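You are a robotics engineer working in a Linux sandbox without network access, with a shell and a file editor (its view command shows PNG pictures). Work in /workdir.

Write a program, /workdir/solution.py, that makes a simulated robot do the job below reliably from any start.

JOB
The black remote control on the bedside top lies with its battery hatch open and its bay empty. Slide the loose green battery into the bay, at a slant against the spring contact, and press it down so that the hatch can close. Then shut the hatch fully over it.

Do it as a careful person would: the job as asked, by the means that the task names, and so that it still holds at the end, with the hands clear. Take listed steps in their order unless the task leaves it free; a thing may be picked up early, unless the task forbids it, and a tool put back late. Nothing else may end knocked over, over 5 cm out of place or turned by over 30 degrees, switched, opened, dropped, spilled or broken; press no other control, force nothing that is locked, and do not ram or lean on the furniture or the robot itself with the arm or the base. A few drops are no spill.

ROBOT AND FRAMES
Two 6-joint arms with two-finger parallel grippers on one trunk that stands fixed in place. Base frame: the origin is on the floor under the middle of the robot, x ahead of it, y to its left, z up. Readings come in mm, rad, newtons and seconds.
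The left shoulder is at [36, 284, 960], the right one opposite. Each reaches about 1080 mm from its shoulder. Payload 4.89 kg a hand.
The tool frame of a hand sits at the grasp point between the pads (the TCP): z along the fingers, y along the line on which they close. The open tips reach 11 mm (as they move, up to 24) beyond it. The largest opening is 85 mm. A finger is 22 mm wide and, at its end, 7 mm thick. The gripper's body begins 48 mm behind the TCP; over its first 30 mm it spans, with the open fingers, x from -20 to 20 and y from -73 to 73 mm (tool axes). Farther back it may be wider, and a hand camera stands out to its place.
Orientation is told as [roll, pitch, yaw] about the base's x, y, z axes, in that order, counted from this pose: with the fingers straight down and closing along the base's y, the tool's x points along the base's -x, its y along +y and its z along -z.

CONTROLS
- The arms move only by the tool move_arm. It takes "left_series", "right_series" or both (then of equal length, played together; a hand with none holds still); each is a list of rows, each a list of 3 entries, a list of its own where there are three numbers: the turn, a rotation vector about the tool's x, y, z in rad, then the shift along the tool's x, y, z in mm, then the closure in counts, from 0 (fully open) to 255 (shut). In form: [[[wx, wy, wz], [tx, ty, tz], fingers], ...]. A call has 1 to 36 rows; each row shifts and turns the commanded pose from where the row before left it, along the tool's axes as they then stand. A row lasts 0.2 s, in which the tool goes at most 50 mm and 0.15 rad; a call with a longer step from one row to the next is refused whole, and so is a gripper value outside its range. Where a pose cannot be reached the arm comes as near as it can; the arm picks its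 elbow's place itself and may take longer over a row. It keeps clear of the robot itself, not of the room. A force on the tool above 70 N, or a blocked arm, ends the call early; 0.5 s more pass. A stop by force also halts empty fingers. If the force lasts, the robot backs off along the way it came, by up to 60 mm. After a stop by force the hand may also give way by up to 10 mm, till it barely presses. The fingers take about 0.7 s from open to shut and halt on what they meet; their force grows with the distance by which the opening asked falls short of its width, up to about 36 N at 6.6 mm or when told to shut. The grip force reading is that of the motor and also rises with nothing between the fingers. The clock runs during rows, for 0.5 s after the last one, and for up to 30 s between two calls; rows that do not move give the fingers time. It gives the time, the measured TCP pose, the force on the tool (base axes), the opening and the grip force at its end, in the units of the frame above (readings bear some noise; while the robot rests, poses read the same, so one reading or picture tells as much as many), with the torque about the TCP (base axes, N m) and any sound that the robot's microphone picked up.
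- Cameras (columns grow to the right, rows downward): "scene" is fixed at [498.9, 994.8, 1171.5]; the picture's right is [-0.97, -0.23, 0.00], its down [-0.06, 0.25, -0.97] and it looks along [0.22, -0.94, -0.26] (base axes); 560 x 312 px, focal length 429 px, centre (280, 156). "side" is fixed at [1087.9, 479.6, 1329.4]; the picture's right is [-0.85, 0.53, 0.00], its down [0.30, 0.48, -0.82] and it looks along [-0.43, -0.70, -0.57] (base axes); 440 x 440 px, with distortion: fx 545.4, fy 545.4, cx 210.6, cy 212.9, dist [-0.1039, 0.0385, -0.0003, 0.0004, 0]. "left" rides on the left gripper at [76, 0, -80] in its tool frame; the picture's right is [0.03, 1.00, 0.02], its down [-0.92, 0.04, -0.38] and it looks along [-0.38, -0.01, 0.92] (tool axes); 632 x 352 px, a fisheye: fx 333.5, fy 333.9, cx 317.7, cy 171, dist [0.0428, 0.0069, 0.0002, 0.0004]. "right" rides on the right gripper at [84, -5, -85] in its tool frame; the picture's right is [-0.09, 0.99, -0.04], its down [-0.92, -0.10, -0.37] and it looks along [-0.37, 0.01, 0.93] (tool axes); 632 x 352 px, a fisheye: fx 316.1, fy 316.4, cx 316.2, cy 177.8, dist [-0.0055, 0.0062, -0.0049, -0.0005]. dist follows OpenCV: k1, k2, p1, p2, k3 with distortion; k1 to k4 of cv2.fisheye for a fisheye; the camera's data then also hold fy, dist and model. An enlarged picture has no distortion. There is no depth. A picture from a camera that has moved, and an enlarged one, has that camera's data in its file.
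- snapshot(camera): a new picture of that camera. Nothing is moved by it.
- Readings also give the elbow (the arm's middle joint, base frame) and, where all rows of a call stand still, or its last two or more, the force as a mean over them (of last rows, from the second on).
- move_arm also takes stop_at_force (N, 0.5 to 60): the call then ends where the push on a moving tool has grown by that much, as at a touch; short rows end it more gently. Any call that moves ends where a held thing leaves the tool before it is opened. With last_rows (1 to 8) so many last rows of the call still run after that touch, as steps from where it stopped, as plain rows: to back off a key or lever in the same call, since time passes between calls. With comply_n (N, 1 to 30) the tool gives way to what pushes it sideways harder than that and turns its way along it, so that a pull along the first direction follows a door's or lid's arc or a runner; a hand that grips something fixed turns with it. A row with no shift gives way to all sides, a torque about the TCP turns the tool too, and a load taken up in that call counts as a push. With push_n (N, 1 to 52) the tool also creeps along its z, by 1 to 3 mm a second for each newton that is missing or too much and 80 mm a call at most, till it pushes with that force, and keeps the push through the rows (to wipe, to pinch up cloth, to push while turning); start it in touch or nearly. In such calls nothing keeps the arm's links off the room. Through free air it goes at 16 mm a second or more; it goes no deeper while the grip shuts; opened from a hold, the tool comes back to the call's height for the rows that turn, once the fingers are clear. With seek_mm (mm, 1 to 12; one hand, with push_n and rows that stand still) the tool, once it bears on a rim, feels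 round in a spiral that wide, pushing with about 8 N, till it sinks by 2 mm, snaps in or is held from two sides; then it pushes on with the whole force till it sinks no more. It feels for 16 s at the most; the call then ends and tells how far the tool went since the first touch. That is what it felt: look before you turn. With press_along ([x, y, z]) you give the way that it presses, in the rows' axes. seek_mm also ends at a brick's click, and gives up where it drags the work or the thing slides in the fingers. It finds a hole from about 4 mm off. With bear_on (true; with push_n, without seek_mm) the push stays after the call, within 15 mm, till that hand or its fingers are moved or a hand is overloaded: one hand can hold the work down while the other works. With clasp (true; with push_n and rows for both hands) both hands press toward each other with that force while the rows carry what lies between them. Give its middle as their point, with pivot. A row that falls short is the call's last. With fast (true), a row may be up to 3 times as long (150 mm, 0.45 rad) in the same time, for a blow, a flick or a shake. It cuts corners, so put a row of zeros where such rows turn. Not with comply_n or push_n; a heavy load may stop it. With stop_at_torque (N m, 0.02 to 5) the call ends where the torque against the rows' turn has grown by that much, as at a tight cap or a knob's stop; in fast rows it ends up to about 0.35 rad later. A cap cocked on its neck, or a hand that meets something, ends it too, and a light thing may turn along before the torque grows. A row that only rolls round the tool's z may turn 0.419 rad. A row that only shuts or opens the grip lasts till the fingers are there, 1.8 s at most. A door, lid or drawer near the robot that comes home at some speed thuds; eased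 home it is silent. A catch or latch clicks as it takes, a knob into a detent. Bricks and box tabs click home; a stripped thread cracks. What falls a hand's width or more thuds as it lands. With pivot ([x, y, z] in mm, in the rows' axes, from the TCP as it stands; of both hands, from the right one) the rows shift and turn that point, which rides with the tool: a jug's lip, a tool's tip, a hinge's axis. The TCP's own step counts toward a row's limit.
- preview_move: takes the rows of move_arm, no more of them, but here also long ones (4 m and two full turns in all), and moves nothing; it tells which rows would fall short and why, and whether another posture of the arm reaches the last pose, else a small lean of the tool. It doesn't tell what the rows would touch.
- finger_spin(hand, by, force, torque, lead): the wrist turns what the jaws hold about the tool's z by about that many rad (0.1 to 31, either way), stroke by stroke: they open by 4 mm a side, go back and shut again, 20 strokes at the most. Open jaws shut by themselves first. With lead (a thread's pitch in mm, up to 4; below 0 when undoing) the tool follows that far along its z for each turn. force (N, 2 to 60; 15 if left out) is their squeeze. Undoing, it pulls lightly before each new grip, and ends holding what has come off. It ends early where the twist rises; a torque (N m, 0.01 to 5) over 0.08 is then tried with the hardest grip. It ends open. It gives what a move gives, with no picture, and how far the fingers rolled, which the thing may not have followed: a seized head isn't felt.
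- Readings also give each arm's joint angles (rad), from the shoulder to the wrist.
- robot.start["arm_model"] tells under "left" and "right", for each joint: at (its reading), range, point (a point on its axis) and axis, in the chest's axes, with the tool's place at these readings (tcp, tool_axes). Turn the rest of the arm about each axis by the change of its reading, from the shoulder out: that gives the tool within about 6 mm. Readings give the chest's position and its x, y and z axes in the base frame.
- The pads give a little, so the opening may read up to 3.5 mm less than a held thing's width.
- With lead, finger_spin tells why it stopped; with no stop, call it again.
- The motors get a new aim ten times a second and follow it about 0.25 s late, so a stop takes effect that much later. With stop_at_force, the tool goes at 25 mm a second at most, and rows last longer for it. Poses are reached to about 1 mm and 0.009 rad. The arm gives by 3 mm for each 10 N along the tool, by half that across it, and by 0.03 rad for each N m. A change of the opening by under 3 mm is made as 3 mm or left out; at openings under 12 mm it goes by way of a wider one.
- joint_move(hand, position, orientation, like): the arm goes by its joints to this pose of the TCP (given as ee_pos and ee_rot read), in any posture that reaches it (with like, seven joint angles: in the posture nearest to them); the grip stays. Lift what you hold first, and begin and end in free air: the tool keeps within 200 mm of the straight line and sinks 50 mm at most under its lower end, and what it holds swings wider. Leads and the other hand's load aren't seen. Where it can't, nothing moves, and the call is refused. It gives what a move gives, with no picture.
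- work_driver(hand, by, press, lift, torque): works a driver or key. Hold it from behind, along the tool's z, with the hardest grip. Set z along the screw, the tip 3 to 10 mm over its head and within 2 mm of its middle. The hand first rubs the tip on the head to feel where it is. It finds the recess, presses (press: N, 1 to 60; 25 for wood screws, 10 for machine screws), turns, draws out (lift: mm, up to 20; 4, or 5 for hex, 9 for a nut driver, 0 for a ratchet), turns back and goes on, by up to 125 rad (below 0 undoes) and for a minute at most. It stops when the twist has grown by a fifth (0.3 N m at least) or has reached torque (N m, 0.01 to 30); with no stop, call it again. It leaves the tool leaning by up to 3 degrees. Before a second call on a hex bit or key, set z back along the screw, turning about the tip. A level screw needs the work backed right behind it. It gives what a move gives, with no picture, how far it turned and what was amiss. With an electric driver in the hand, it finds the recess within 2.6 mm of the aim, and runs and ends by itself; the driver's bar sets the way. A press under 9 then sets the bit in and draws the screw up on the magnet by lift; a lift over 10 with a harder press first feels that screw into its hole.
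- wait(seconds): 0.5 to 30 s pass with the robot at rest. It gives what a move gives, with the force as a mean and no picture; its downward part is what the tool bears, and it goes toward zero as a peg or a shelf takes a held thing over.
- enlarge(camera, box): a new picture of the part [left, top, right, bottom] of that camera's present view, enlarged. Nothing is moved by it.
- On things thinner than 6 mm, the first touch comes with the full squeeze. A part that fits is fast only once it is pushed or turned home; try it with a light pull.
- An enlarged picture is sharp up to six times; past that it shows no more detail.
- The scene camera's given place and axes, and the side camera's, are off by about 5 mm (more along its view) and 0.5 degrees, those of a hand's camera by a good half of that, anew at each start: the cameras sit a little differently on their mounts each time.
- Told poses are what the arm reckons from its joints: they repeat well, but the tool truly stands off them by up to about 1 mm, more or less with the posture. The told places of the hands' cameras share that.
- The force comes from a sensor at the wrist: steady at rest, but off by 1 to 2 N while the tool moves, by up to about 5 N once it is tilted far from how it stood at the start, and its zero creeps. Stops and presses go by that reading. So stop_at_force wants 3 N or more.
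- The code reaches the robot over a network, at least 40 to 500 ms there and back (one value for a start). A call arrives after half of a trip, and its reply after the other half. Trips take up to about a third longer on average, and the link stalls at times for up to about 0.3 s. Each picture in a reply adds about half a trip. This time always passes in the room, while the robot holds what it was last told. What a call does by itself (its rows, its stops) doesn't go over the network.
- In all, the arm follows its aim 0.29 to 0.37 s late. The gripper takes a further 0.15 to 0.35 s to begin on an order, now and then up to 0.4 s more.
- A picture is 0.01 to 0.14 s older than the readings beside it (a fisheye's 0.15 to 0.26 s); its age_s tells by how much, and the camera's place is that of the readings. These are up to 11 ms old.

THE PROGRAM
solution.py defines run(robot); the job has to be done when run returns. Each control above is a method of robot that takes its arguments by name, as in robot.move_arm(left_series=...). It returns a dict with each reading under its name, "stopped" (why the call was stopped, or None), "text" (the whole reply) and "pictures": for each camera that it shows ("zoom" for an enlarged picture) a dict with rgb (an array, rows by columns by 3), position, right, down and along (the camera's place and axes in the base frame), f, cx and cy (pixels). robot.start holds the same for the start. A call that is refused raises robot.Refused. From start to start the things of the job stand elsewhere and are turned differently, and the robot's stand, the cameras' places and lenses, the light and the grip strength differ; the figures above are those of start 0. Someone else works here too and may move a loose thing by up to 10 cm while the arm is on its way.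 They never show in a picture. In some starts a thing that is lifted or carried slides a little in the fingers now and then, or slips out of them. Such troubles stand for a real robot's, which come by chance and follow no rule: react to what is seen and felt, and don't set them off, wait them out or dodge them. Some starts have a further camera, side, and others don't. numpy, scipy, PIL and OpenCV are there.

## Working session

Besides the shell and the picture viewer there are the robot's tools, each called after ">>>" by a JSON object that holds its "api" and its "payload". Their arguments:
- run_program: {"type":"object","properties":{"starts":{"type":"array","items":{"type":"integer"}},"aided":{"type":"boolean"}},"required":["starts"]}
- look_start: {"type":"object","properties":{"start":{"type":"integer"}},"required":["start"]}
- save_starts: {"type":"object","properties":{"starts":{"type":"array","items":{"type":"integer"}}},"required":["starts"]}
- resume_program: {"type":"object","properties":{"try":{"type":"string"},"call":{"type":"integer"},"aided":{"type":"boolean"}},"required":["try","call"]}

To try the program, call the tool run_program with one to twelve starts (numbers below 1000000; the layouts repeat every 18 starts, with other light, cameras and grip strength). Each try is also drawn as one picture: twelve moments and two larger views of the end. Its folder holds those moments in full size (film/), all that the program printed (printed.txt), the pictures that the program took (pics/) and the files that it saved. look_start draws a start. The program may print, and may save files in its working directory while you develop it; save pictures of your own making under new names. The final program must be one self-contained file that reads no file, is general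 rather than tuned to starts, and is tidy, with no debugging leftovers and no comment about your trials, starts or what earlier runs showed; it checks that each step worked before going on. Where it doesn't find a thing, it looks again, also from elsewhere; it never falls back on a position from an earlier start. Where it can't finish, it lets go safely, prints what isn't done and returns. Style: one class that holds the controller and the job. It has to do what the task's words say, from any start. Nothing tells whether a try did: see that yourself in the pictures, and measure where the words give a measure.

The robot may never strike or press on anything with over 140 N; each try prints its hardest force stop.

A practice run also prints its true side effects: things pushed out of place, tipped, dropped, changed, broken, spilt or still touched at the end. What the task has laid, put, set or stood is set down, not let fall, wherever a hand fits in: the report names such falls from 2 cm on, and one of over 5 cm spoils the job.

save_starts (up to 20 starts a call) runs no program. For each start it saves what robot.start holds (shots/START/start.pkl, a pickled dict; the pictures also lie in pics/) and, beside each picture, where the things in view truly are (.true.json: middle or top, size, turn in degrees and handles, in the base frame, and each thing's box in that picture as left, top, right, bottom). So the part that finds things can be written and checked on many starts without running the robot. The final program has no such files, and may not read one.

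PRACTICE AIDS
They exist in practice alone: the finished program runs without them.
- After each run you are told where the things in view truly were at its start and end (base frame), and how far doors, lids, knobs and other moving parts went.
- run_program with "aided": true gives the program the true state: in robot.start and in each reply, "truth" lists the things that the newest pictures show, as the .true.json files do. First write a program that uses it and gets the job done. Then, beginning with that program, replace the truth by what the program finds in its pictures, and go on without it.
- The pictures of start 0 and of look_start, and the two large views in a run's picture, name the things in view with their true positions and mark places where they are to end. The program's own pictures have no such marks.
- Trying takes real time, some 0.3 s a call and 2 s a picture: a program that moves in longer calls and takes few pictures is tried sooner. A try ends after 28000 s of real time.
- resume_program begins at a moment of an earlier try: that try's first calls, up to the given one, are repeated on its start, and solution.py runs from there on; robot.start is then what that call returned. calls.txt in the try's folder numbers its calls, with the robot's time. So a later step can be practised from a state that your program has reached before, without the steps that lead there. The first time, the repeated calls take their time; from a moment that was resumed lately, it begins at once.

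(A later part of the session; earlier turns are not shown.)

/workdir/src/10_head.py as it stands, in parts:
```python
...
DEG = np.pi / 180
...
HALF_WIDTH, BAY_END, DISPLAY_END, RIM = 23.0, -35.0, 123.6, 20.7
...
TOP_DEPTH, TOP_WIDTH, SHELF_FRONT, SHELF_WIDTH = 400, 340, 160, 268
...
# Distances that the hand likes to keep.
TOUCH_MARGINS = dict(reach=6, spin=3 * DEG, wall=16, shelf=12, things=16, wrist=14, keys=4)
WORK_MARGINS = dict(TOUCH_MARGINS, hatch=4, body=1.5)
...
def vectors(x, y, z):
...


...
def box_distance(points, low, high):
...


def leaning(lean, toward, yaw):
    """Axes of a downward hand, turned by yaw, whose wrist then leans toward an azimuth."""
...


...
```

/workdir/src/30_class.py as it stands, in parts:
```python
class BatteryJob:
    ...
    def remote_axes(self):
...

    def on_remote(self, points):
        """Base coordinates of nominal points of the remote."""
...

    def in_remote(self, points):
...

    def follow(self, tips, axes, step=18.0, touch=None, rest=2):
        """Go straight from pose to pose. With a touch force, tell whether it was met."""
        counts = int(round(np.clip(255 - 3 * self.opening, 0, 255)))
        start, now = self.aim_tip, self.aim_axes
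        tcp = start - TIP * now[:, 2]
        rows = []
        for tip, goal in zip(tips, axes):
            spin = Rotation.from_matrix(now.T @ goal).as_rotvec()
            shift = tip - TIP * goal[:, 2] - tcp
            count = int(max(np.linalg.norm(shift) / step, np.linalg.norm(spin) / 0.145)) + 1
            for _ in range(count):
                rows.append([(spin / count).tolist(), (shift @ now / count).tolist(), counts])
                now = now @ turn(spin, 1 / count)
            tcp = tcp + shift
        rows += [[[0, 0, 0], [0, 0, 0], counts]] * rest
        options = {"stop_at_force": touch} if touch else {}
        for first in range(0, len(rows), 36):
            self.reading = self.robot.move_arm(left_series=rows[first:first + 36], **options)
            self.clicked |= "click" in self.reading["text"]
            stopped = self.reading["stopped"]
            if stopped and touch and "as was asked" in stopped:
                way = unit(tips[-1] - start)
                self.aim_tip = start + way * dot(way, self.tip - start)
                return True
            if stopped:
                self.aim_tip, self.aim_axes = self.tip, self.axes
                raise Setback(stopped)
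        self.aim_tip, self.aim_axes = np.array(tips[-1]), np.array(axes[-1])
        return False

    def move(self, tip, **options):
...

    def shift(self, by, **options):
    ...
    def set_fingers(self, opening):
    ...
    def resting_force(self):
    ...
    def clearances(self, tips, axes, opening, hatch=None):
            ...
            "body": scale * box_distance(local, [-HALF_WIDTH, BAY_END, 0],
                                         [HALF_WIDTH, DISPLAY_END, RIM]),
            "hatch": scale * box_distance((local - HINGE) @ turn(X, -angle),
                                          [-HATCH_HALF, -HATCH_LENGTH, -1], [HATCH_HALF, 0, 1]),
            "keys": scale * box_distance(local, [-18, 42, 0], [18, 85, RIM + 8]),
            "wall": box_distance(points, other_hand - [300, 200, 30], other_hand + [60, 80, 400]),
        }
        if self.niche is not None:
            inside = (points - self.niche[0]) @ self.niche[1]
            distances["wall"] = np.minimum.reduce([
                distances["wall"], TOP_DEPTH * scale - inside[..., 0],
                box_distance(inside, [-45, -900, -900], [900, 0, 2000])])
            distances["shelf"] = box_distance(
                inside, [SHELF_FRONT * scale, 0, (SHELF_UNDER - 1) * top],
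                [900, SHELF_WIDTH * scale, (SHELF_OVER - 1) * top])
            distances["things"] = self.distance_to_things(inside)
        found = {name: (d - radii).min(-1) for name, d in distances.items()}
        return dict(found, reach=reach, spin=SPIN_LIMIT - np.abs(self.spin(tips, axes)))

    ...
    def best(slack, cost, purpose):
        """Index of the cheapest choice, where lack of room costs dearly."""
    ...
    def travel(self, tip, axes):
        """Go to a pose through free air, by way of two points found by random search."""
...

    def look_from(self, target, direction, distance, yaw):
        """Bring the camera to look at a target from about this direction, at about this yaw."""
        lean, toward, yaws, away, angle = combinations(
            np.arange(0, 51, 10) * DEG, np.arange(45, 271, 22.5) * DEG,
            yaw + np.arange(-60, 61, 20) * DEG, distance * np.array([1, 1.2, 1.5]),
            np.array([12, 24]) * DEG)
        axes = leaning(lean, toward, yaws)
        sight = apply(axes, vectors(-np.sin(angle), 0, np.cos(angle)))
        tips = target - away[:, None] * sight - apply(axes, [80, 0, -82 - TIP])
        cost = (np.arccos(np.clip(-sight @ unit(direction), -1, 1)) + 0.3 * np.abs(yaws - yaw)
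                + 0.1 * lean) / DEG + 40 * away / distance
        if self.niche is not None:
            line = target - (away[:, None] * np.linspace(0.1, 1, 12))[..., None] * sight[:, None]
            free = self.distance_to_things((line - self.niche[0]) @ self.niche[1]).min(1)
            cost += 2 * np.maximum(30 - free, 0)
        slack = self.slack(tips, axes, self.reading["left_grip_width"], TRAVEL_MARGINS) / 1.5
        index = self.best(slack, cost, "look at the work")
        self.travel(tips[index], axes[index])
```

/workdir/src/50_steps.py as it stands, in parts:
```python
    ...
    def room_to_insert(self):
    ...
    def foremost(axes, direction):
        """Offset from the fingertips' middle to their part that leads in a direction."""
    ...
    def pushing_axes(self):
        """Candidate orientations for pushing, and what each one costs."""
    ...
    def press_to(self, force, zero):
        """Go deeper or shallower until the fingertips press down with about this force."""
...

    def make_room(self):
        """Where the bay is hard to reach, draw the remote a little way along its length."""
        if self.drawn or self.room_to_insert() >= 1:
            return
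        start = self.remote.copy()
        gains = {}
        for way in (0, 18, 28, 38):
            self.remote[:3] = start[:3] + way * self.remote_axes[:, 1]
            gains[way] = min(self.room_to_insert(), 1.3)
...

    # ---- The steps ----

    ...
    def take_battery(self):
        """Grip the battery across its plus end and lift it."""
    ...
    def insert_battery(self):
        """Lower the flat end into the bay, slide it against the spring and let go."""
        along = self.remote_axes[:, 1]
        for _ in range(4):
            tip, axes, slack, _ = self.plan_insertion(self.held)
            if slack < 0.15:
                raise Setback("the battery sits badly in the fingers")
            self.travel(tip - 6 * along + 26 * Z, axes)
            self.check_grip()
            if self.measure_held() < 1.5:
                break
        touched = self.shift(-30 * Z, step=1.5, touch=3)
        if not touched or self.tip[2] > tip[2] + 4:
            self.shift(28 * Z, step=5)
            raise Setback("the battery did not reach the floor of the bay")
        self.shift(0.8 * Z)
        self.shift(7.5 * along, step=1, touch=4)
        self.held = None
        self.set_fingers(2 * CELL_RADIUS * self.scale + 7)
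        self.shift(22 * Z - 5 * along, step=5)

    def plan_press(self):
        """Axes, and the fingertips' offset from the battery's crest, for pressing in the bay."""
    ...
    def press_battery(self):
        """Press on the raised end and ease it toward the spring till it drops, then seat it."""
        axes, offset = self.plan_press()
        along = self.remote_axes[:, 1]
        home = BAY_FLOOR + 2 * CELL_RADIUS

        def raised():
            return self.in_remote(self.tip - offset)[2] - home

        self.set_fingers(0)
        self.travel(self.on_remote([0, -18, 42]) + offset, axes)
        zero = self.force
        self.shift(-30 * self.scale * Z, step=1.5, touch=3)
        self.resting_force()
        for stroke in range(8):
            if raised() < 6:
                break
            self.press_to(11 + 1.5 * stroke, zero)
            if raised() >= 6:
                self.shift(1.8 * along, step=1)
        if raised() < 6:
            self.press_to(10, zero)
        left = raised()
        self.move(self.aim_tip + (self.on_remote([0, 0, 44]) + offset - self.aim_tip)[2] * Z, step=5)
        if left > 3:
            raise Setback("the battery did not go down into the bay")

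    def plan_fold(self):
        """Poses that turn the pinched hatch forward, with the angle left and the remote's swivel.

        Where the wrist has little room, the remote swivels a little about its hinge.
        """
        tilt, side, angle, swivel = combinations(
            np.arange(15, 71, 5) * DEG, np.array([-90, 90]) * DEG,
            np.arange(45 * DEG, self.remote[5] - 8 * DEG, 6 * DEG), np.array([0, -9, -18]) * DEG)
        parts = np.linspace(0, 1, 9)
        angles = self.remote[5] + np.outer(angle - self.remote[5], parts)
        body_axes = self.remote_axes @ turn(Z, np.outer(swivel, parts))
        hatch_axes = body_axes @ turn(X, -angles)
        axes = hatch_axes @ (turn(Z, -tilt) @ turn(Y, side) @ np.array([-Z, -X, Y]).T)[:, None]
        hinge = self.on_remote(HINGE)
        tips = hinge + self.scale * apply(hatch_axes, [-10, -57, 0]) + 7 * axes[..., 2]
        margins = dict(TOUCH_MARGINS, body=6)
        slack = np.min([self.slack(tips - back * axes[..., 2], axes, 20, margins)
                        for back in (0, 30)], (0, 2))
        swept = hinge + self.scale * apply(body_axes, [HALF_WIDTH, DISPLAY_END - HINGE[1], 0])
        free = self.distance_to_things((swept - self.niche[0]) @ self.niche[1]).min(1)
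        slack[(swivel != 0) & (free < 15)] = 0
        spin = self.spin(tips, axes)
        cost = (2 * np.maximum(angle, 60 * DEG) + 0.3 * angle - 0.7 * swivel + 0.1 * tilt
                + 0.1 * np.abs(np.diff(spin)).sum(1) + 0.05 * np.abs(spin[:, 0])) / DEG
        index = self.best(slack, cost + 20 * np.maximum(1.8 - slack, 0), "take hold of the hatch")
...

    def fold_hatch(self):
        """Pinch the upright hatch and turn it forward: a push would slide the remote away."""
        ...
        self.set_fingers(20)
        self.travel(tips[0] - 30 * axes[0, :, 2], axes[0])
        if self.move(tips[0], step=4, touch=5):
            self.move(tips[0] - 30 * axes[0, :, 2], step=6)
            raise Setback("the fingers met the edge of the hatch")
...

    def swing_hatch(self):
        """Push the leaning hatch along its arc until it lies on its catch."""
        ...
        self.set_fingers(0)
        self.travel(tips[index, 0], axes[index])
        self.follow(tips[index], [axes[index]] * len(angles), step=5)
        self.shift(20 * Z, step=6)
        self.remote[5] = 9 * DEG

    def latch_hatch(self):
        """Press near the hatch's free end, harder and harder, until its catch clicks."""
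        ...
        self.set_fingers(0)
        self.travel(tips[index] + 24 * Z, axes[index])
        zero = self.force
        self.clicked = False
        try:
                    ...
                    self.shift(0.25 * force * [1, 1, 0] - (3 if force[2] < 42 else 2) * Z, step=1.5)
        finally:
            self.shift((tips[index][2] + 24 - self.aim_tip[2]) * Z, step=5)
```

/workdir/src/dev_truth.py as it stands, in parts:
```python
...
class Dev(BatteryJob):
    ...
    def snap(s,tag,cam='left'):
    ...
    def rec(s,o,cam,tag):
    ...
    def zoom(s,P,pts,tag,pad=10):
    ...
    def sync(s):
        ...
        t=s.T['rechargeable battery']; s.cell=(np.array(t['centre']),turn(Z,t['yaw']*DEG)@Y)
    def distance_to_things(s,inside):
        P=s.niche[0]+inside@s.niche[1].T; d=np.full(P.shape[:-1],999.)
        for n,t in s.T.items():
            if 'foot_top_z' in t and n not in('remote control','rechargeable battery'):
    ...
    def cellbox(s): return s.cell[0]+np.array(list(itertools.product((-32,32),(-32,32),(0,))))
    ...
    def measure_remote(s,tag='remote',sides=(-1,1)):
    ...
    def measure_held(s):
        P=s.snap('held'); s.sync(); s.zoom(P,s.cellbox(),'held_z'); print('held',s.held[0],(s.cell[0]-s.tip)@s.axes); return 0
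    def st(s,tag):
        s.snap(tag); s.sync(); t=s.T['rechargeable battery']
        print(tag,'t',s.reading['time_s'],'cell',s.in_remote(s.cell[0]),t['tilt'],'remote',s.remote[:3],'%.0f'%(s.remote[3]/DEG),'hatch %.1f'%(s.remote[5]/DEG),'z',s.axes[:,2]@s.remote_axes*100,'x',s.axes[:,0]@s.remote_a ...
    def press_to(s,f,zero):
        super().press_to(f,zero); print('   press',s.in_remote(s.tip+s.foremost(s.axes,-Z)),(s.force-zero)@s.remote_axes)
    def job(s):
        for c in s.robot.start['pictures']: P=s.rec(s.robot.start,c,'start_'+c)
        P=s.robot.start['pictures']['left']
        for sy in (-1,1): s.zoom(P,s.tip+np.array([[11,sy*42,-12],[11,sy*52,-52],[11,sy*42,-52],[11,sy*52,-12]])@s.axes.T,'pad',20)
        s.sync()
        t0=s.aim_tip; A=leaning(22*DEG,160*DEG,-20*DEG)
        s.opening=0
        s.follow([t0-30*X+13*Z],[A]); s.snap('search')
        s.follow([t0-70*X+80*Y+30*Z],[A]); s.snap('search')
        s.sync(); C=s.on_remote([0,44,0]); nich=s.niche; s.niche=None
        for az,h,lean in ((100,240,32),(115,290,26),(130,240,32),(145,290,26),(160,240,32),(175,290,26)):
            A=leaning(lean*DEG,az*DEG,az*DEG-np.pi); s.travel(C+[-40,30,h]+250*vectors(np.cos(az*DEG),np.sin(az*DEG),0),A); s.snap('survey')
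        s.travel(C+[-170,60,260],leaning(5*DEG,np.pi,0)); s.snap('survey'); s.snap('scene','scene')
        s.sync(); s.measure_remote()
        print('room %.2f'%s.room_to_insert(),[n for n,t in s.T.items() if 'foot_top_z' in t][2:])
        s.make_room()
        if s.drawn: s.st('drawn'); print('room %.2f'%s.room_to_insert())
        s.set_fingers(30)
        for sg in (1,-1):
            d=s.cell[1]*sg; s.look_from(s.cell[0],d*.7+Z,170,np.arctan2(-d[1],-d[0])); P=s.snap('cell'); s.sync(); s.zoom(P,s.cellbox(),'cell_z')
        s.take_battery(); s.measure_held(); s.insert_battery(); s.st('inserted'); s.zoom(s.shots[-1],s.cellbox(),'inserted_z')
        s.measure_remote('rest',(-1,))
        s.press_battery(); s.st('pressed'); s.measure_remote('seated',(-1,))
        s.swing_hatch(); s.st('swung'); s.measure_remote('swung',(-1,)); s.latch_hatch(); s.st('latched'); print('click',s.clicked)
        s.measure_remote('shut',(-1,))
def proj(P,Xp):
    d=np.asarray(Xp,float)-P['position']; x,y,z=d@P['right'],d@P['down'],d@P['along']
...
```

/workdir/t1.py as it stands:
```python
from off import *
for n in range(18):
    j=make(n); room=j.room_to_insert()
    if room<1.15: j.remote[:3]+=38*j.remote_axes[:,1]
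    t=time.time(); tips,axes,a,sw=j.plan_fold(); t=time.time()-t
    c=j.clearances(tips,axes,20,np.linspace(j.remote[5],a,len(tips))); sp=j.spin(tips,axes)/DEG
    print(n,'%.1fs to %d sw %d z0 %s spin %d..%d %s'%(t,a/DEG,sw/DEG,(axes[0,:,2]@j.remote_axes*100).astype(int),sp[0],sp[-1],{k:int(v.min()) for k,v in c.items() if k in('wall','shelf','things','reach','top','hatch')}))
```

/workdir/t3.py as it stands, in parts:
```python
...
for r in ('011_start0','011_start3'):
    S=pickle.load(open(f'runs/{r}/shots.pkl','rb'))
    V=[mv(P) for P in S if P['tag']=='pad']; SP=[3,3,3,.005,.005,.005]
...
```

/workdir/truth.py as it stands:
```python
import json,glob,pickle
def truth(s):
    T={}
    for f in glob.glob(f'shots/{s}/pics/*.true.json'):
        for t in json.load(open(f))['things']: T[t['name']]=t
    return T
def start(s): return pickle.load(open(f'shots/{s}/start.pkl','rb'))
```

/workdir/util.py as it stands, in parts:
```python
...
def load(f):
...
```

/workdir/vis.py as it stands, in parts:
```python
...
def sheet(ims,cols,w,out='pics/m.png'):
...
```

```bash
cd /workdir && python - <<'EOF'
s=open('src/50_steps.py').read()
a=s.index("    def make_room(self):"); b=s.index("    # ---- The steps ----")
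s=s[:a]+'''    def draw_remote(self, way):
        """Slide the remote along its length, with the fingertips resting on its display."""
        pull = way * self.remote_axes[:, 1]
        axes, cost = self.pushing_axes()
        spot = [0, DISPLAY_END - 12, RIM] if way > 0 else [0, BAY_END + 14, RIM + 2]
        tips = self.on_remote(spot) - self.foremost(axes, -Z)
        margins = dict(TOUCH_MARGINS, hatch=4) if way > 0 else TOUCH_MARGINS
        slack = np.minimum(
            self.slack(tips[:, None] + [16 * Z, 0 * Z], axes[:, None], 0, margins).min(1),
            self.slack(tips[:, None] + [pull / 2, pull, pull + 20 * Z], axes[:, None], 0,
                       ROOM_MARGINS).min(1))
        index = self.best(slack, cost, "slide the remote")
        self.set_fingers(0)
        self.travel(tips[index] + 16 * Z, axes[index])
        self.confirm_remote()
        zero = self.force
        if self.shift(-22 * Z, step=1.5, touch=3):
            self.resting_force()
            self.press_to(5, zero)
            self.shift(pull, step=4)
            self.remote[:3] += pull
        self.shift(22 * Z, step=5)
        self.measure_remote()

    def make_room(self):
        """Where the bay or the hatch is hard to reach, slide the remote out of the corner."""
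        here, costs = self.remote.copy(), {}
        for way in range(0, 101, 20):
            self.remote[:3] = here[:3] + way * self.remote_axes[:, 1]
            front = self.on_remote(vectors([-HALF_WIDTH, 0, HALF_WIDTH], DISPLAY_END, RIM))
            if way and (self.distance_to_things(front).min() < 15
                        or np.linalg.norm(front - self.cell[0], axis=1).min() < 75
                        or self.in_niche(front)[:, 1].max() > TOP_WIDTH * self.scale - 10):
                break
            try:
                upright = max(self.plan_fold()[2] / DEG - 65, 0)
            except Setback:
                upright = 50
            costs[way] = 0.15 * way + upright + 60 * max(1.5 - self.room_to_insert(), 0)
            if min(costs.values()) < 0.15 * way + 12:
                break
        self.remote = here
        way = min(costs, key=costs.get)
        if way:
            self.draw_remote(way)

'''+s[b:]
s=s.replace("self.distance_to_things((swept - self.niche[0]) @ self.niche[1])","self.distance_to_things(swept)")
s=s.replace('''        self.travel(self.on_remote([0, -18, 42]) + offset, axes)
''','''        self.travel(self.on_remote([0, -18, 42]) + offset, axes)
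        self.confirm_remote()
''')
s=s.replace('''        self.travel(tips[0] - 30 * axes[0, :, 2], axes[0])
''','''        self.travel(tips[0] - 30 * axes[0, :, 2], axes[0])
        self.confirm_remote()
''')
s=s.replace('''        self.travel(tips[index, 0], axes[index])
''','''        self.travel(tips[index, 0], axes[index])
        self.confirm_remote()
''')
s=s.replace('''        self.travel(tips[index] + 24 * Z, axes[index])
''','''        self.travel(tips[index] + 24 * Z, axes[index])
        self.confirm_remote()
''')
s=s.replace('''        touched = self.shift(-30 * Z, step=1.5, touch=3)
''','''        self.confirm_remote()
        touched = self.shift(-30 * Z, step=1.5, touch=3)
''')
s=s.replace('''        finally:
            self.shift((tips[index][2] + 24 - self.aim_tip[2]) * Z, step=5)
''','''        except Setback:
            if not self.clicked:  # a stiff catch that gives way can trip the force limit
                raise
        self.shift((tips[index][2] + 24 - self.aim_tip[2]) * Z, step=5)
''')
open('src/50_steps.py','w').write(s)
s=open('src/10_head.py').read()
s=s.replace('''TOUCH_MARGINS = dict(reach=6, spin=3 * DEG, wall=16, shelf=12, things=16, wrist=14, keys=4)''','''ROOM_MARGINS = dict(reach=6, spin=3 * DEG, wall=16, shelf=12, things=16, wrist=14)
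TOUCH_MARGINS = dict(ROOM_MARGINS, keys=4)''')
open('src/10_head.py','w').write(s)
s=open('src/30_class.py').read()
s=s.replace('''    def follow(self, tips''','''    def in_niche(self, points):
        return (points - self.niche[0]) @ self.niche[1]

    def follow(self, tips''')
s=s.replace("inside = (points - self.niche[0]) @ self.niche[1]","inside = self.in_niche(points)").replace("self.distance_to_things(inside)","self.distance_to_things(points)")
s=s.replace("self.distance_to_things((line - self.niche[0]) @ self.niche[1])","self.distance_to_things(line)")
s=s.replace("def look_from(self, target, direction, distance, yaw):","def look_from(self, target, direction, distance, yaw, angles=(12, 22)):").replace("np.array([12, 24]) * DEG)","np.array(angles) * DEG)")
open('src/30_class.py','w').write(s)
s=open('src/dev_truth.py').read()
s=s.replace('''    def distance_to_things(s,inside):
        P=s.niche[0]+inside@s.niche[1].T; d=np.full(P.shape[:-1],999.)
''','''    blind=False
    def confirm_remote(s): s.snap('confirm')
    def distance_to_things(s,P):
        d=np.full(P.shape[:-1],999.)
        if s.blind: return box_distance(s.in_niche(P),[0,0,0],[400*s.scale,340*s.scale,240])
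''')
a=s.index("    def st(s,tag):"); b=s.index("def proj(")
s=s[:a]+'''    def st(s,tag):
        s.measure_remote(tag,(-1,1) if tag in('folded','shut') else (-1,))
        print(tag[:3],s.in_remote(s.cell[0]).round() if tag in('rest','seated') else '%.0f'%(s.remote[5]/DEG),((s.remote[:3]-s.r0)@s.remote_axes)[:2].round(),end=' ')
    def job(s):
        for c in s.robot.start['pictures']: P=s.rec(s.robot.start,c,'start_'+c)
        P=s.robot.start['pictures']['left']
        for sy in (-1,1): s.zoom(P,s.tip+np.array([[11,sy*42,-12],[11,sy*52,-52],[11,sy*42,-52],[11,sy*52,-12]])@s.axes.T,'pad',20)
        s.sync(); s.r0=s.remote[:3].copy()
        t0=s.aim_tip
        s.opening=0
        for sh,lean,tow,yaw in (((0,0,70),34,165,-12),((-70,50,100),36,160,-5),((20,100,70),36,145,-25)):
            s.follow([t0+sh],[leaning(lean*DEG,tow*DEG,yaw*DEG)]); P=s.snap('search')
        s.zoom(P,s.tip+np.array([[11,-9,0],[11,9,0],[11,-9,-40],[11,9,-40]])@s.axes.T,'pad',20)
        s.sync(); s.blind=True
        C=s.niche[0]+s.niche[1]@[150,150,50]
        for az,el,dist in ((90,32,440),(110,48,400),(130,30,420),(150,48,400),(170,32,400)):
            d=s.niche[1]@vectors(np.cos(az*DEG),np.sin(az*DEG),np.tan(el*DEG))
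            s.look_from(C,d,dist,(az-180)*DEG); s.snap('survey')
        s.blind=False
        s.look_from(s.niche[0]+s.niche[1]@[170,170,0],s.niche[1]@[-.3,.15,1],370,0); s.snap('survey')
        s.sync(); s.measure_remote()
        s.make_room()
        s.set_fingers(50)
        for sg in (1,-1):
            d=s.cell[1]*sg; s.look_from(s.cell[0],d*.9+Z,170,np.arctan2(-d[1],-d[0]),(22,34)); P=s.snap('cell'); s.sync(); s.zoom(P,s.cellbox(),'cell_z')
        s.take_battery(); s.measure_held(); s.insert_battery(); s.st('rest')
        s.press_battery(); s.st('seated')
        s.fold_hatch(); s.st('folded')
        s.swing_hatch(); s.st('swung'); s.latch_hatch(); s.st('shut'); print(s.clicked)
'''+s[b:]
s=s.replace("; print('held',s.held[0],(s.cell[0]-s.tip)@s.axes); return 0","; h=s.held; s.held=((s.cell[0]-s.tip)@s.axes*[1,0,1],h[1]); return np.linalg.norm(h[0]-s.held[0])")
open('src/dev_truth.py','w').write(s)
EOF
cat src/10_head.py src/20_camera.py src/30_class.py src/50_steps.py src/dev_truth.py > solution.py; python t1.py | head -2
```

```text
0 0.6s to 81 sw -18 z0 [ 42 -30 -85] spin 3..-18 {'top': 65, 'hatch': 2, 'wall': 133, 'shelf': 30, 'things': 19, 'reach': 6}
1 0.4s to 57 sw 0 z0 [ 81 -19 -53] spin 16..-17 {'top': 45, 'hatch': 8, 'wall': 44, 'shelf': 209, 'things': 947, 'reach': 210}
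```

>>> {"api": "run_program", "payload": {"starts": [18,20,24], "aided": true}}

```text
start 18: the program ran to its end; ended at 232 s after 128 calls; force stops 0; side effects: remote was pushed out of place; picture: runs/015_start18/film.png
truly, at the start (base frame, mm): rechargeable battery middle [806.0, 65.0, 721.0], turned -146.0 degrees; remote control battery bay top [927.0, -158.0, 717.0], turned -22.0 degrees; remote control battery hatch middle [943.0, -119.0, 772.0], turned to 110.0 degrees (shut 0.0, open 110.0); lid middle [787.0, -94.0, 906.0], turned -26.0 degrees; narrow wardrobe door middle [657.0, -507.0, 1201.0], turned to 0.0 degrees (shut 0.0, open 88.0); water bottle middle [787.0, -94.0, 812.0], turned -26.0 degrees
truly, at the end (base frame, mm): rechargeable battery middle [953.0, -67.0, 727.0], turned -44.0 degrees; remote control battery bay top [954.0, -68.0, 717.0], turned -41.0 degrees; remote control battery hatch middle [950.0, -74.0, 736.0], turned to 0.0 degrees (shut 0.0, open 110.0); remote control minus key middle [980.0, -20.0, 738.0], slid to -0.0 (shut 0.0, open 2.0); remote control plus key middle [998.0, -35.0, 738.0], slid to -0.0 (shut 0.0, open 2.0); remote control power key middle [1007.0, -7.0, 738.0], slid to -0.0 (shut 0.0, open 2.0); remote control spring contact middle [973.0, -47.0, 726.0], slid to 1.4 (shut 0.0, open 3.0); remote control middle [985.0, -32.0, 725.0], turned -41.0 degrees; lid middle [787.0, -94.0, 906.0], turned -26.0 degrees; water bottle middle [787.0, -94.0, 812.0], turned -26.0 degrees; right bedside drawer middle [864.0, -87.0, 598.0], slid to 0.0 (shut 0.0, open 299.0); narrow wardrobe door middle [657.0, -507.0, 1201.0], turned to 0.0 degrees (shut 0.0, open 88.0)
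truly, parts that move: remote control battery hatch turns from 0 (shut) to 110 (open) degrees: 110 at the start, -0 to 110 on the way, 0 at the end; narrow wardrobe door turns from 0 (shut) to 88 (open) degrees: 0 at the start, 0 to 0 on the way, 0 at the end; remote control power key slides from 0 (shut) to 2 (open) mm: -0 at the start, -0 to -0 on the way, -0 at the end; remote control minus key slides from 0 (shut) to 2 (open) mm: -0 at the start, -0 to -0 on the way, -0 at the end; right bedside drawer slides from 0 (shut) to 299 (open) mm: 0 at the start, 0 to 0 on the way, 0 at the end; remote control plus key slides from 0 (shut) to 2 (open) mm: -0 at the start, -0 to -0 on the way, -0 at the end; remote control spring contact slides from 0 (shut) to 3 (open) mm: -0 at the start, -0 to 1.6 on the way, 1.4 at the end; right bedside door turns from 0 (shut) to 88 (open) degrees: 0 at the start, 0 to 0 on the way, 0 at the end
res [ 3. -2. 16.] [ 3. 81.] sea [-1.  0. 13.] [-1. 92.] fol 63 [-38.  86.] swu 9 [-38.  86.] SETBACK the hand fell short of its aim ['run', 'job', 'st', 'measure_remote', 'look_from', 'travel']

start 20: the program ran to its end; ended at 107 s after 59 calls; force stops 0; side effects: none; picture: runs/015_start20/film.png
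truly, at the start (base frame, mm): rechargeable battery middle [822.0, 171.0, 722.0], turned -57.0 degrees; remote control battery bay top [916.0, -25.0, 718.0], turned -4.0 degrees; remote control battery hatch middle [918.0, 15.0, 772.0], turned to 110.0 degrees (shut 0.0, open 110.0); narrow wardrobe door middle [780.0, -346.0, 1198.0], turned to 0.0 degrees (shut 0.0, open 88.0)
truly, at the end (base frame, mm): rechargeable battery middle [840.0, 16.0, 722.0], turned -174.0 degrees; remote control battery bay top [918.0, -5.0, 718.0], turned -4.0 degrees; remote control battery hatch middle [920.0, 35.0, 772.0], turned to 110.0 degrees (shut 0.0, open 110.0); remote control spring contact middle [919.0, 21.0, 727.0], slid to -0.0 (shut 0.0, open 3.0); remote control minus key middle [910.0, 47.0, 739.0], slid to -0.0 (shut 0.0, open 2.0); remote control plus key middle [932.0, 45.0, 739.0], slid to -0.0 (shut 0.0, open 2.0); remote control middle [920.0, 41.0, 726.0], turned -4.0 degrees; remote control power key middle [922.0, 73.0, 739.0], slid to -0.0 (shut 0.0, open 2.0); right bedside drawer middle [898.0, 89.0, 600.0], slid to 0.0 (shut 0.0, open 288.0); water bottle middle [1113.0, 8.0, 825.0], turned -90.0 degrees; medicine box middle [1030.0, 202.0, 766.0], turned 63.0 degrees; lid middle [1113.0, 8.0, 930.0], turned -90.0 degrees; narrow wardrobe door middle [780.0, -346.0, 1198.0], turned to 0.0 degrees (shut 0.0, open 88.0)
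truly, parts that move: remote control battery hatch turns from 0 (shut) to 110 (open) degrees: 110 at the start, 110 to 110 on the way, 110 at the end; narrow wardrobe door turns from 0 (shut) to 88 (open) degrees: 0 at the start, 0 to 0 on the way, 0 at the end; remote control power key slides from 0 (shut) to 2 (open) mm: -0 at the start, -0 to -0 on the way, -0 at the end; right bedside drawer slides from 0 (shut) to 288 (open) mm: 0 at the start, 0 to 0 on the way, 0 at the end; remote control minus key slides from 0 (shut) to 2 (open) mm: -0 at the start, -0 to -0 on the way, -0 at the end; remote control plus key slides from 0 (shut) to 2 (open) mm: -0 at the start, -0 to -0 on the way, -0 at the end; remote control spring contact slides from 0 (shut) to 3 (open) mm: -0 at the start, -0 to -0 on the way, -0 at the end; right bedside door turns from 0 (shut) to 88 (open) degrees: 0 at the start, 0 to 0 on the way, 0 at the end
SETBACK stopped in row 17 (left hand): the held thing left the tool; the commanded pose is now the measured one ['run', 'job', 'insert_battery', 'travel', 'follow']

start 24: the program ran to its end; ended at 216 s after 126 calls; force stops 0; side effects: remote was pushed out of place; picture: runs/015_start24/film.png
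truly, at the start (base frame, mm): rechargeable battery middle [879.0, 198.0, 695.0], turned 119.0 degrees; remote control battery bay top [967.0, -33.0, 691.0], turned -18.0 degrees; remote control battery hatch middle [978.0, 3.0, 742.0], turned to 110.0 degrees (shut 0.0, open 110.0); narrow wardrobe door middle [737.0, -361.0, 1154.0], turned to 0.0 degrees (shut 0.0, open 88.0); conditioner bottle flip lid middle [835.0, -23.0, 886.0], turned to -0.0 degrees (shut 0.0, open 150.0); conditioner bottle middle [834.0, -23.0, 785.0], turned 136.0 degrees
truly, at the end (base frame, mm): rechargeable battery middle [980.0, 34.0, 698.0], turned -34.0 degrees; remote control battery bay top [979.0, 35.0, 691.0], turned -36.0 degrees; remote control battery hatch middle [975.0, 30.0, 709.0], turned to -0.0 degrees (shut 0.0, open 110.0); remote control minus key middle [999.0, 80.0, 711.0], slid to -0.0 (shut 0.0, open 2.0); remote control power key middle [1022.0, 95.0, 711.0], slid to -0.0 (shut 0.0, open 2.0); remote control plus key middle [1016.0, 68.0, 711.0], slid to -0.0 (shut 0.0, open 2.0); remote control middle [1004.0, 70.0, 699.0], turned -36.0 degrees; remote control spring contact middle [994.0, 56.0, 699.0], slid to 1.2 (shut 0.0, open 3.0); conditioner bottle flip lid middle [835.0, -23.0, 886.0], turned to -0.0 degrees (shut 0.0, open 150.0); conditioner bottle middle [834.0, -23.0, 785.0], turned 136.0 degrees; right bedside drawer middle [893.0, 33.0, 578.0], slid to 0.0 (shut 0.0, open 270.0); narrow wardrobe door middle [737.0, -361.0, 1154.0], turned to 0.0 degrees (shut 0.0, open 88.0)
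truly, parts that move: remote control battery hatch turns from 0 (shut) to 110 (open) degrees: 110 at the start, -0 to 110 on the way, -0 at the end; narrow wardrobe door turns from 0 (shut) to 88 (open) degrees: 0 at the start, 0 to 0 on the way, 0 at the end; conditioner bottle flip lid turns from 0 (shut) to 150 (open) degrees: -0 at the start, -0 to -0 on the way, -0 at the end; remote control power key slides from 0 (shut) to 2 (open) mm: -0 at the start, -0 to -0 on the way, -0 at the end; remote control minus key slides from 0 (shut) to 2 (open) mm: -0 at the start, -0 to -0 on the way, -0 at the end; remote control plus key slides from 0 (shut) to 2 (open) mm: -0 at the start, -0 to -0 on the way, -0 at the end; right bedside drawer slides from 0 (shut) to 270 (open) mm: 0 at the start, 0 to 0 on the way, 0 at the end; remote control spring contact slides from 0 (shut) to 3 (open) mm: -0 at the start, -0 to 1.7 on the way, 1.2 at the end
res [-1. -1. 16.] [-1. 62.] sea [ 1. -1. 10.] [-0. 63.] fol 63 [-30.  62.] swu 11 [-30.  62.] shu -0 [-30.  62.] True
```

```bash
cd /workdir
cat > show.py <<'EOF'
from vis import *
# show.py cols width gamma run:tag[,tag] ...
ims=[]
for a in sys.argv[4:]:
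    r,tags=a.split(':'); S=pickle.load(open(f'runs/{r}/shots.pkl','rb'))
    for i,P in enumerate(S):
        if P['tag'] in tags.split(',') or str(i) in tags.split(','):
            im=(255*(P['rgb'][:,:,::-1]/255.)**float(sys.argv[3])).astype(np.uint8).copy(); cv2.putText(im,f"{r} {i} {P['tag']}",(3,16),0,.6,(0,255,255),1); ims.append(im)
sheet(ims,int(sys.argv[1]),int(sys.argv[2]))
EOF
python show.py 4 480 0.6 015_start18:rest_z,seated_z 015_start24:rest_z,seated_z 015_start18:confirm 015_start20:held; tail -3 runs/015_start18/calls.txt
```

```text
126 227.8 s snapshot
127 227.9 s enlarge
128 232.2 s move_arm
```

View /workdir/pics/m.png

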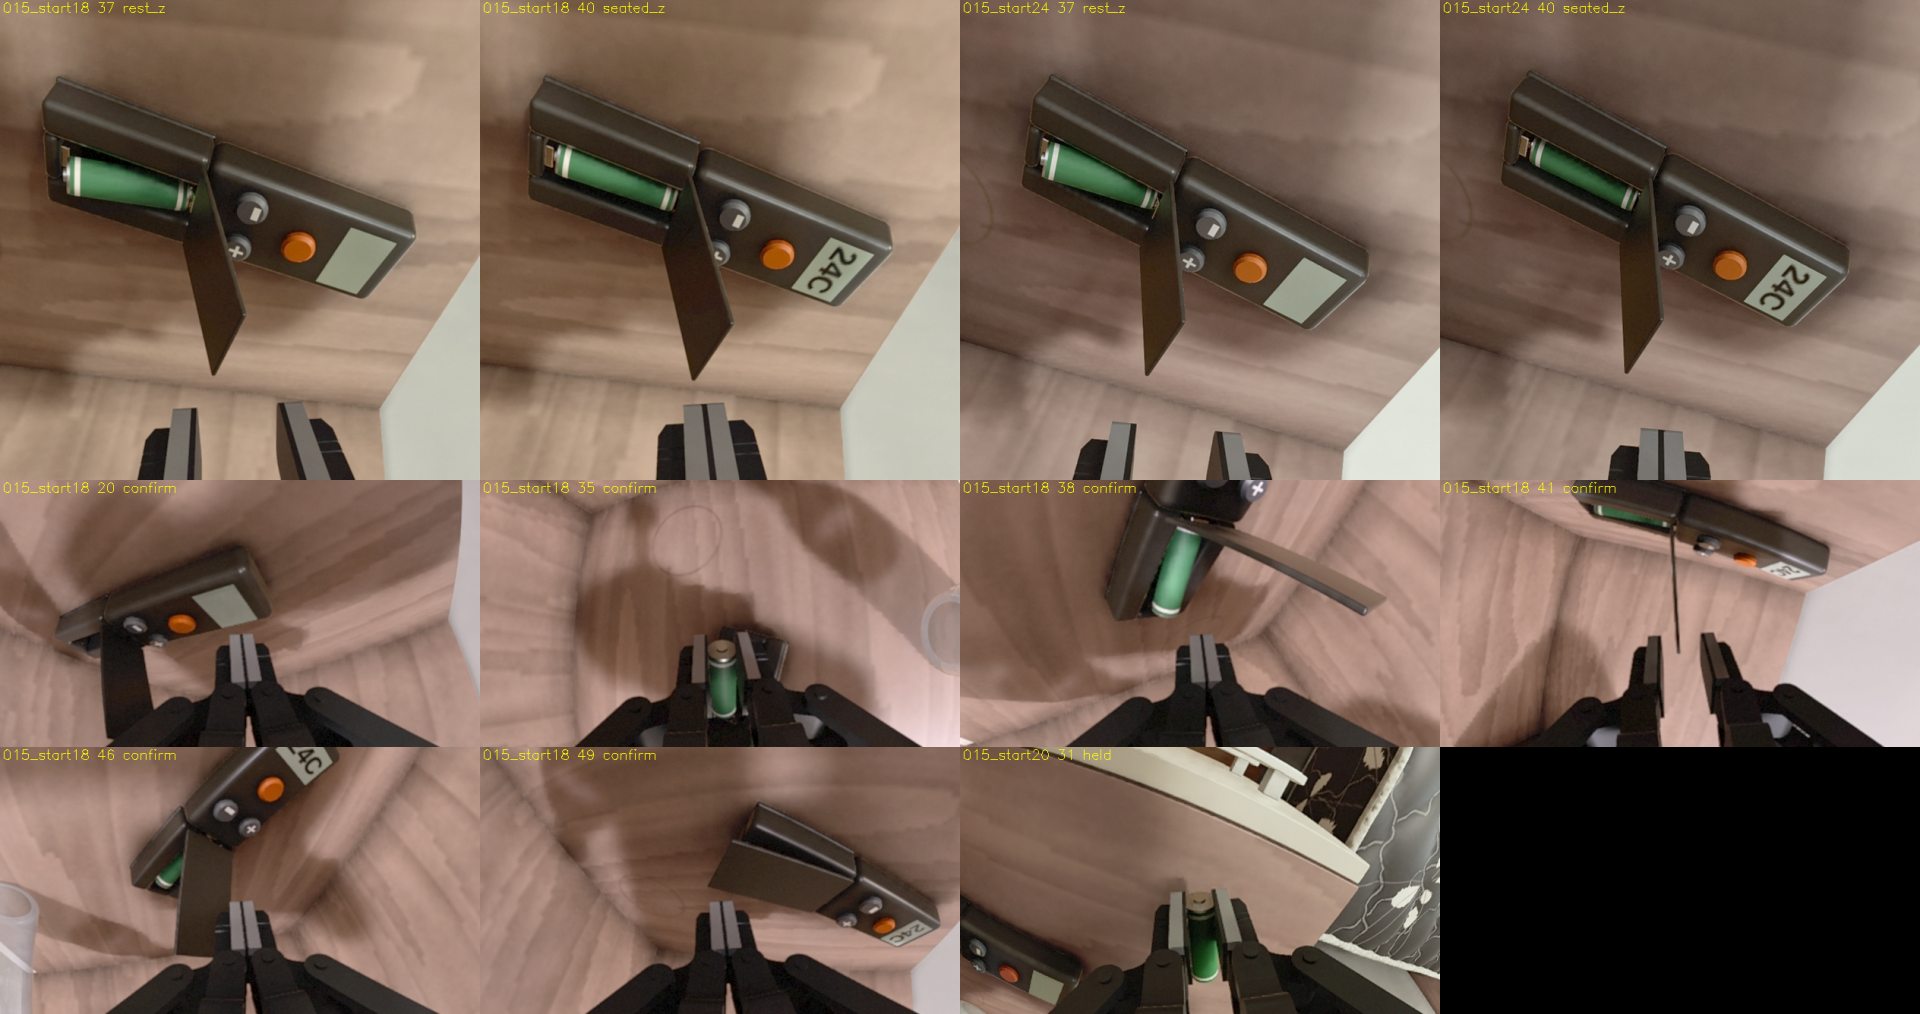

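```bash
cd /workdir && python - <<'EOF'
import pickle
for r in ('015_start18','015_start24'):
  S=pickle.load(open(f'runs/{r}/shots.pkl','rb'))
  for i in (35,36,39,len(S)-1):
    T=S[i]['truth']; print(S[i]['tag'],{k:v for k,v in T['rechargeable battery'].items() if k not in('name',)},T['battery bay']['top'],T['battery bay']['yaw'],T['spring contact']['now'])
EOF
sed -n 60,92p runs/015_start18/calls.txt | tr '\n' ';'
```

```text
confirm {'centre': [958.0, -89.0, 766.0], 'size': [15.0, 54.0, 14.0], 'yaw': -3.0, 'tilt': 48, 'foot_top_z': [741.0, 791.0]} [958.0, -85.0, 717.0] -22.0 -0.0
rest {'centre': [961.0, -86.0, 731.0], 'size': [15.0, 54.0, 14.0], 'yaw': -18.0, 'tilt': 19, 'foot_top_z': [716.0, 747.0]} [959.0, -83.0, 717.0] -21.0 -0.0
seated {'centre': [961.0, -72.0, 728.0], 'size': [15.0, 54.0, 14.0], 'yaw': -28.0, 'tilt': 45, 'foot_top_z': [715.0, 740.0]} [962.0, -73.0, 717.0] -23.0 1.5
shut_z {'centre': [953.0, -67.0, 727.0], 'size': [15.0, 54.0, 14.0], 'yaw': -44.0, 'tilt': 45, 'foot_top_z': [715.0, 738.0]} [954.0, -68.0, 717.0] -41.0 1.4
confirm {'centre': [984.0, 19.0, 737.0], 'size': [14.0, 49.0, 13.0], 'yaw': -3.0, 'tilt': 44, 'foot_top_z': [716.0, 759.0]} [985.0, 24.0, 691.0] -18.0 -0.0
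rest {'centre': [984.0, 25.0, 704.0], 'size': [14.0, 49.0, 13.0], 'yaw': -6.0, 'tilt': 39, 'foot_top_z': [689.0, 720.0]} [985.0, 26.0, 691.0] -18.0 -0.0
seated {'centre': [987.0, 26.0, 698.0], 'size': [14.0, 49.0, 13.0], 'yaw': -16.0, 'tilt': 36, 'foot_top_z': [689.0, 707.0]} [986.0, 27.0, 691.0] -18.0 1.2
shut_z {'centre': [980.0, 34.0, 698.0], 'size': [14.0, 49.0, 13.0], 'yaw': -34.0, 'tilt': 36, 'foot_top_z': [689.0, 707.0]} [979.0, 35.0, 691.0] -36.0 1.2
60 110.7 s move_arm;61 110.8 s snapshot;62 110.9 s enlarge;63 111.1 s snapshot;64 116.0 s move_arm;65 117.3 s move_arm;66 120.0 s move_arm;67 121.3 s move_arm;68 123.4 s move_arm;69 129.4 s move_arm;70 129.5 s snapshot;71 129.9 s enlarge;72 131.7 s move_arm;73 135.8 s move_arm;74 135.8 s snapshot;75 139.4 s move_arm;76 140.5 s wait;77 142.3 s move_arm;78 143.8 s move_arm;79 145.5 s move_arm;80 146.8 s move_arm;81 148.3 s move_arm;82 149.8 s move_arm;83 151.3 s move_arm;84 152.8 s move_arm;85 154.3 s move_arm;86 155.7 s move_arm;87 157.2 s move_arm;88 158.7 s move_arm;89 160.2 s move_arm;90 161.7 s move_arm;91 163.0 s move_arm;92 165.4 s move_arm;
```

```bash
cd /workdir && cat > src/x1.py <<'EOF'
class X1(Dev):
    on=False
    def confirm_remote(s): s.on=True; s.zero=s.force; print('axes z',s.axes[:,2]@s.remote_axes*100,'x',s.axes[:,0]@s.remote_axes*100)
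    def follow(s,*a,**k):
        r=super().follow(*a,**k)
        if s.on:
            f=s.force; P=s.snap('p'); s.sync(); s.zoom(P,s.cellbox(),'pz'); t=s.T['rechargeable battery']
            print('tip',s.in_remote(s.tip+s.foremost(s.axes,-Z)),'F',(f-s.zero)@s.remote_axes,'cell',s.in_remote(s.cell[0]),'%.0f'%(t['yaw']-s.remote[3]/DEG),t['tilt'],'spr',s.T['spring contact']['now'],'rem',((s.remote[:3]-s.r0)@s.remote_axes)[:2].round())
        return r
    def job(s):
        s.opening=22
        s.snap('a','scene'); s.snap('a'); s.sync(); s.r0=s.remote[:3].copy(); print([k for k in s.reading])
        s.press_battery()
def run(robot):
    j=X1(robot)
    try: j.job()
    finally: pickle.dump(j.shots,open('shots.pkl','wb'))
EOF
cat src/10_head.py src/20_camera.py src/30_class.py src/50_steps.py src/dev_truth.py src/x1.py > solution.py
```

```text
(no output)
```

>>> {"api": "resume_program", "payload": {"try": "015_start18", "call": 71, "aided": true}}

```text
start 18: the program crashed; ended at 167 s after 50 calls; force stops 0; side effects: remote was pushed out of place; the hand isn't clear of remote cell; picture: runs/016_start18/film.png
truly, at the start (base frame, mm): rechargeable battery middle [806.0, 65.0, 721.0], turned -146.0 degrees; remote control battery bay top [927.0, -158.0, 717.0], turned -22.0 degrees; remote control battery hatch middle [943.0, -119.0, 772.0], turned to 110.0 degrees (shut 0.0, open 110.0); lid middle [787.0, -94.0, 906.0], turned -26.0 degrees; narrow wardrobe door middle [657.0, -507.0, 1201.0], turned to 0.0 degrees (shut 0.0, open 88.0); water bottle middle [787.0, -94.0, 812.0], turned -26.0 degrees
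truly, at the end (base frame, mm): rechargeable battery middle [967.0, -74.0, 731.0], turned -16.0 degrees; remote control battery bay top [966.0, -72.0, 717.0], turned -21.0 degrees; remote control battery hatch middle [981.0, -33.0, 772.0], turned to 110.0 degrees (shut 0.0, open 110.0); remote control spring contact middle [976.0, -47.0, 726.0], slid to -0.0 (shut 0.0, open 3.0); remote control minus key middle [974.0, -18.0, 738.0], slid to -0.0 (shut 0.0, open 2.0); remote control plus key middle [996.0, -26.0, 738.0], slid to -0.0 (shut 0.0, open 2.0); remote control middle [983.0, -28.0, 725.0], turned -21.0 degrees; remote control power key middle [995.0, 4.0, 738.0], slid to -0.0 (shut 0.0, open 2.0); water bottle middle [787.0, -94.0, 812.0], turned -26.0 degrees; lid middle [787.0, -94.0, 906.0], turned -26.0 degrees; right bedside drawer middle [864.0, -87.0, 598.0], slid to 0.0 (shut 0.0, open 299.0); narrow wardrobe door middle [657.0, -507.0, 1201.0], turned to 0.0 degrees (shut 0.0, open 88.0)
truly, parts that move: remote control battery hatch turns from 0 (shut) to 110 (open) degrees: 110 at the start, 110 to 110 on the way, 110 at the end; narrow wardrobe door turns from 0 (shut) to 88 (open) degrees: 0 at the start, 0 to 0 on the way, 0 at the end; remote control power key slides from 0 (shut) to 2 (open) mm: -0 at the start, -0 to -0 on the way, -0 at the end; remote control minus key slides from 0 (shut) to 2 (open) mm: -0 at the start, -0 to -0 on the way, -0 at the end; right bedside drawer slides from 0 (shut) to 299 (open) mm: 0 at the start, 0 to 0 on the way, 0 at the end; right bedside door turns from 0 (shut) to 88 (open) degrees: 0 at the start, 0 to 0 on the way, 0 at the end; remote control plus key slides from 0 (shut) to 2 (open) mm: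 -0 at the start, -0 to -0 on the way, -0 at the end; remote control spring contact slides from 0 (shut) to 3 (open) mm: -0 at the start, -0 to 0.9 on the way, -0 at the end
['stopped', 'text', 'time_s', 'left_ee_pos', 'left_ee_rot', 'left_ft_force', 'left_ft_torque', 'left_grip_width', 'left_gripper_force', 'left_joint angles', 'left_elbow', 'right_ee_pos', 'right_ee_rot', 'right_ft_force', 'right_ft_torque', 'right_grip_width', 'right_gripper_force', 'right_joint angles', 'right_elbow', 'chest position', 'chest axes', '1.80 times; it has an f, cx and cy of its own', 'truth', 'pictures', 'arm_model']
axes z [ 58.5 -27.  -76.5] x [-23.   84.9 -47.6]
tip [  0.3 -17.3  26.5] F [ 0.3 -0.1  1.1] cell [ 2.4 -1.1 16.2] 3 19 spr -0.0 rem [ 0. -1.]
tip [ -0.2 -17.9  26.3] F [-1.  -0.7  8. ] cell [ 1.6 -1.4 16.2] 2 18 spr -0.0 rem [ 1. -1.]
tip [ -0.3 -17.9  26.3] F [ 0.3 -2.2  9.1] cell [ 2.4 -1.1 16.2] 2 18 spr 0.0 rem [ 1. -1.]
tip [  0.4 -17.6  26.3] F [ 0.2 -3.  10.8] cell [ 2.4 -1.1 16.2] 2 18 spr 0.0 rem [1. 0.]
tip [ -0.5 -17.2  26.2] F [ 0.1 -2.5 10.2] cell [ 2.1 -0.2 16.2] 3 19 spr 0.8 rem [1. 2.]
tip [ -0.3 -17.1  26.2] F [ 0.3 -1.5 11.9] cell [ 2.1 -0.2 16.2] 3 19 spr 0.8 rem [1. 2.]
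tip [  0.5 -17.3  26.1] F [-0.5 -3.4 13.8] cell [ 3.3 -0.7 16.2] 2 18 spr 0.8 rem [1. 3.]
tip [  0.6 -17.7  26.1] F [ 0.7 -3.7 13.8] cell [ 3.3 -0.7 16.2] 2 18 spr 0.8 rem [1. 6.]
tip [  0.1 -17.2  26.1] F [-0.2 -3.  13.9] cell [ 2.4 -1.1 16.2] 2 18 spr 0.8 rem [2. 7.]
tip [  0.2 -17.   26. ] F [-1.3 -2.  16.3] cell [ 2.4 -1.1 16.2] 2 18 spr 0.8 rem [2. 7.]
tip [ -0.3 -17.1  25.9] F [-0.4 -3.1 16.3] cell [ 2.1 -0.2 16.2] 2 18 spr 0.9 rem [2. 8.]
tip [  0.6 -17.4  26.2] F [-0.2 -3.1 16.3] cell [ 3.3 -0.7 16.2] 2 18 spr 0.9 rem [ 1. 10.]
tip [  0.7 -17.2  26.1] F [-0.7 -3.3 19.9] cell [ 3.3 -0.7 16.2] 2 18 spr 0.9 rem [ 1. 10.]
tip [  0.2 -17.4  25.9] F [-0.8 -3.7 20.4] cell [ 2.4 -1.1 16.2] 2 18 spr 0.9 rem [ 2. 11.]
tip [ -1.5 -16.2  43.3] F [ 0.4 -0.1 -0.3] cell [ 1.6 -1.4 16.2] 5 24 spr -0.0 rem [ 3. 13.]
Traceback (most recent call last):
  File "solution.py", line 929, in run
    try: j.job()
         ~~~~~^^
  File "solution.py", line 926, in job
    s.press_battery()
    ~~~~~~~~~~~~~~~^^
  File "solution.py", line 746, in press_battery
    raise Setback("the battery did not go down into the bay")
<run_path>.Setback: the battery did not go down into the bay
```

```bash
cd /workdir
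cat > src/x1.py <<'EOF'
class X1(Dev):
    def log(s,tag):
        f=s.force; P=s.snap('p'); s.sync(); t=s.T['rechargeable battery']
        print(tag,'tip',s.in_remote(s.tip+s.foremost(s.axes,-Z)),'F',(f-s.zero)@s.remote_axes,'cell',s.in_remote(s.cell[0]).round(),'%.0f'%(t['yaw']-s.remote[3]/DEG),t['tilt'],'spr',s.T['spring contact']['now'],'rem',((s.remote[:3]-s.r0)@s.remote_axes)[:2].round())
        return s.in_remote(s.cell[0])[2]<14.5
    def job(s):
        s.opening=22
        s.snap('a','scene'); s.snap('a'); s.sync(); s.r0=s.remote[:3].copy(); self=s
        axes, offset = self.plan_press()
        along = self.remote_axes[:, 1]
        self.set_fingers(0)
        self.travel(self.on_remote([0, -18, 42]) + offset, axes)
        s.zero=zero = self.resting_force()
        for N,step in ((2.5,2),(5,10),(10,10),(25,10)):
            s.move(self.on_remote([0, -18, 33]) + offset)
            self.shift(-20 * Z, step=1.5, touch=3)
            self.resting_force(); s.press_to(N,zero); s.log('N%d'%N)
            s.shift(5*along,step=step)
            if s.log('  nudge'): break
            s.shift(5*along,step=step)
            if s.log('  nudge'): break
            s.move(s.aim_tip+(self.on_remote([0, -18, 33]) + offset-s.aim_tip)[2]*Z); s.log('  up')
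def run(robot): X1(robot).job()
EOF
cat src/10_head.py src/20_camera.py src/30_class.py src/50_steps.py src/dev_truth.py src/x1.py > solution.py
```

```text
(no output)
```

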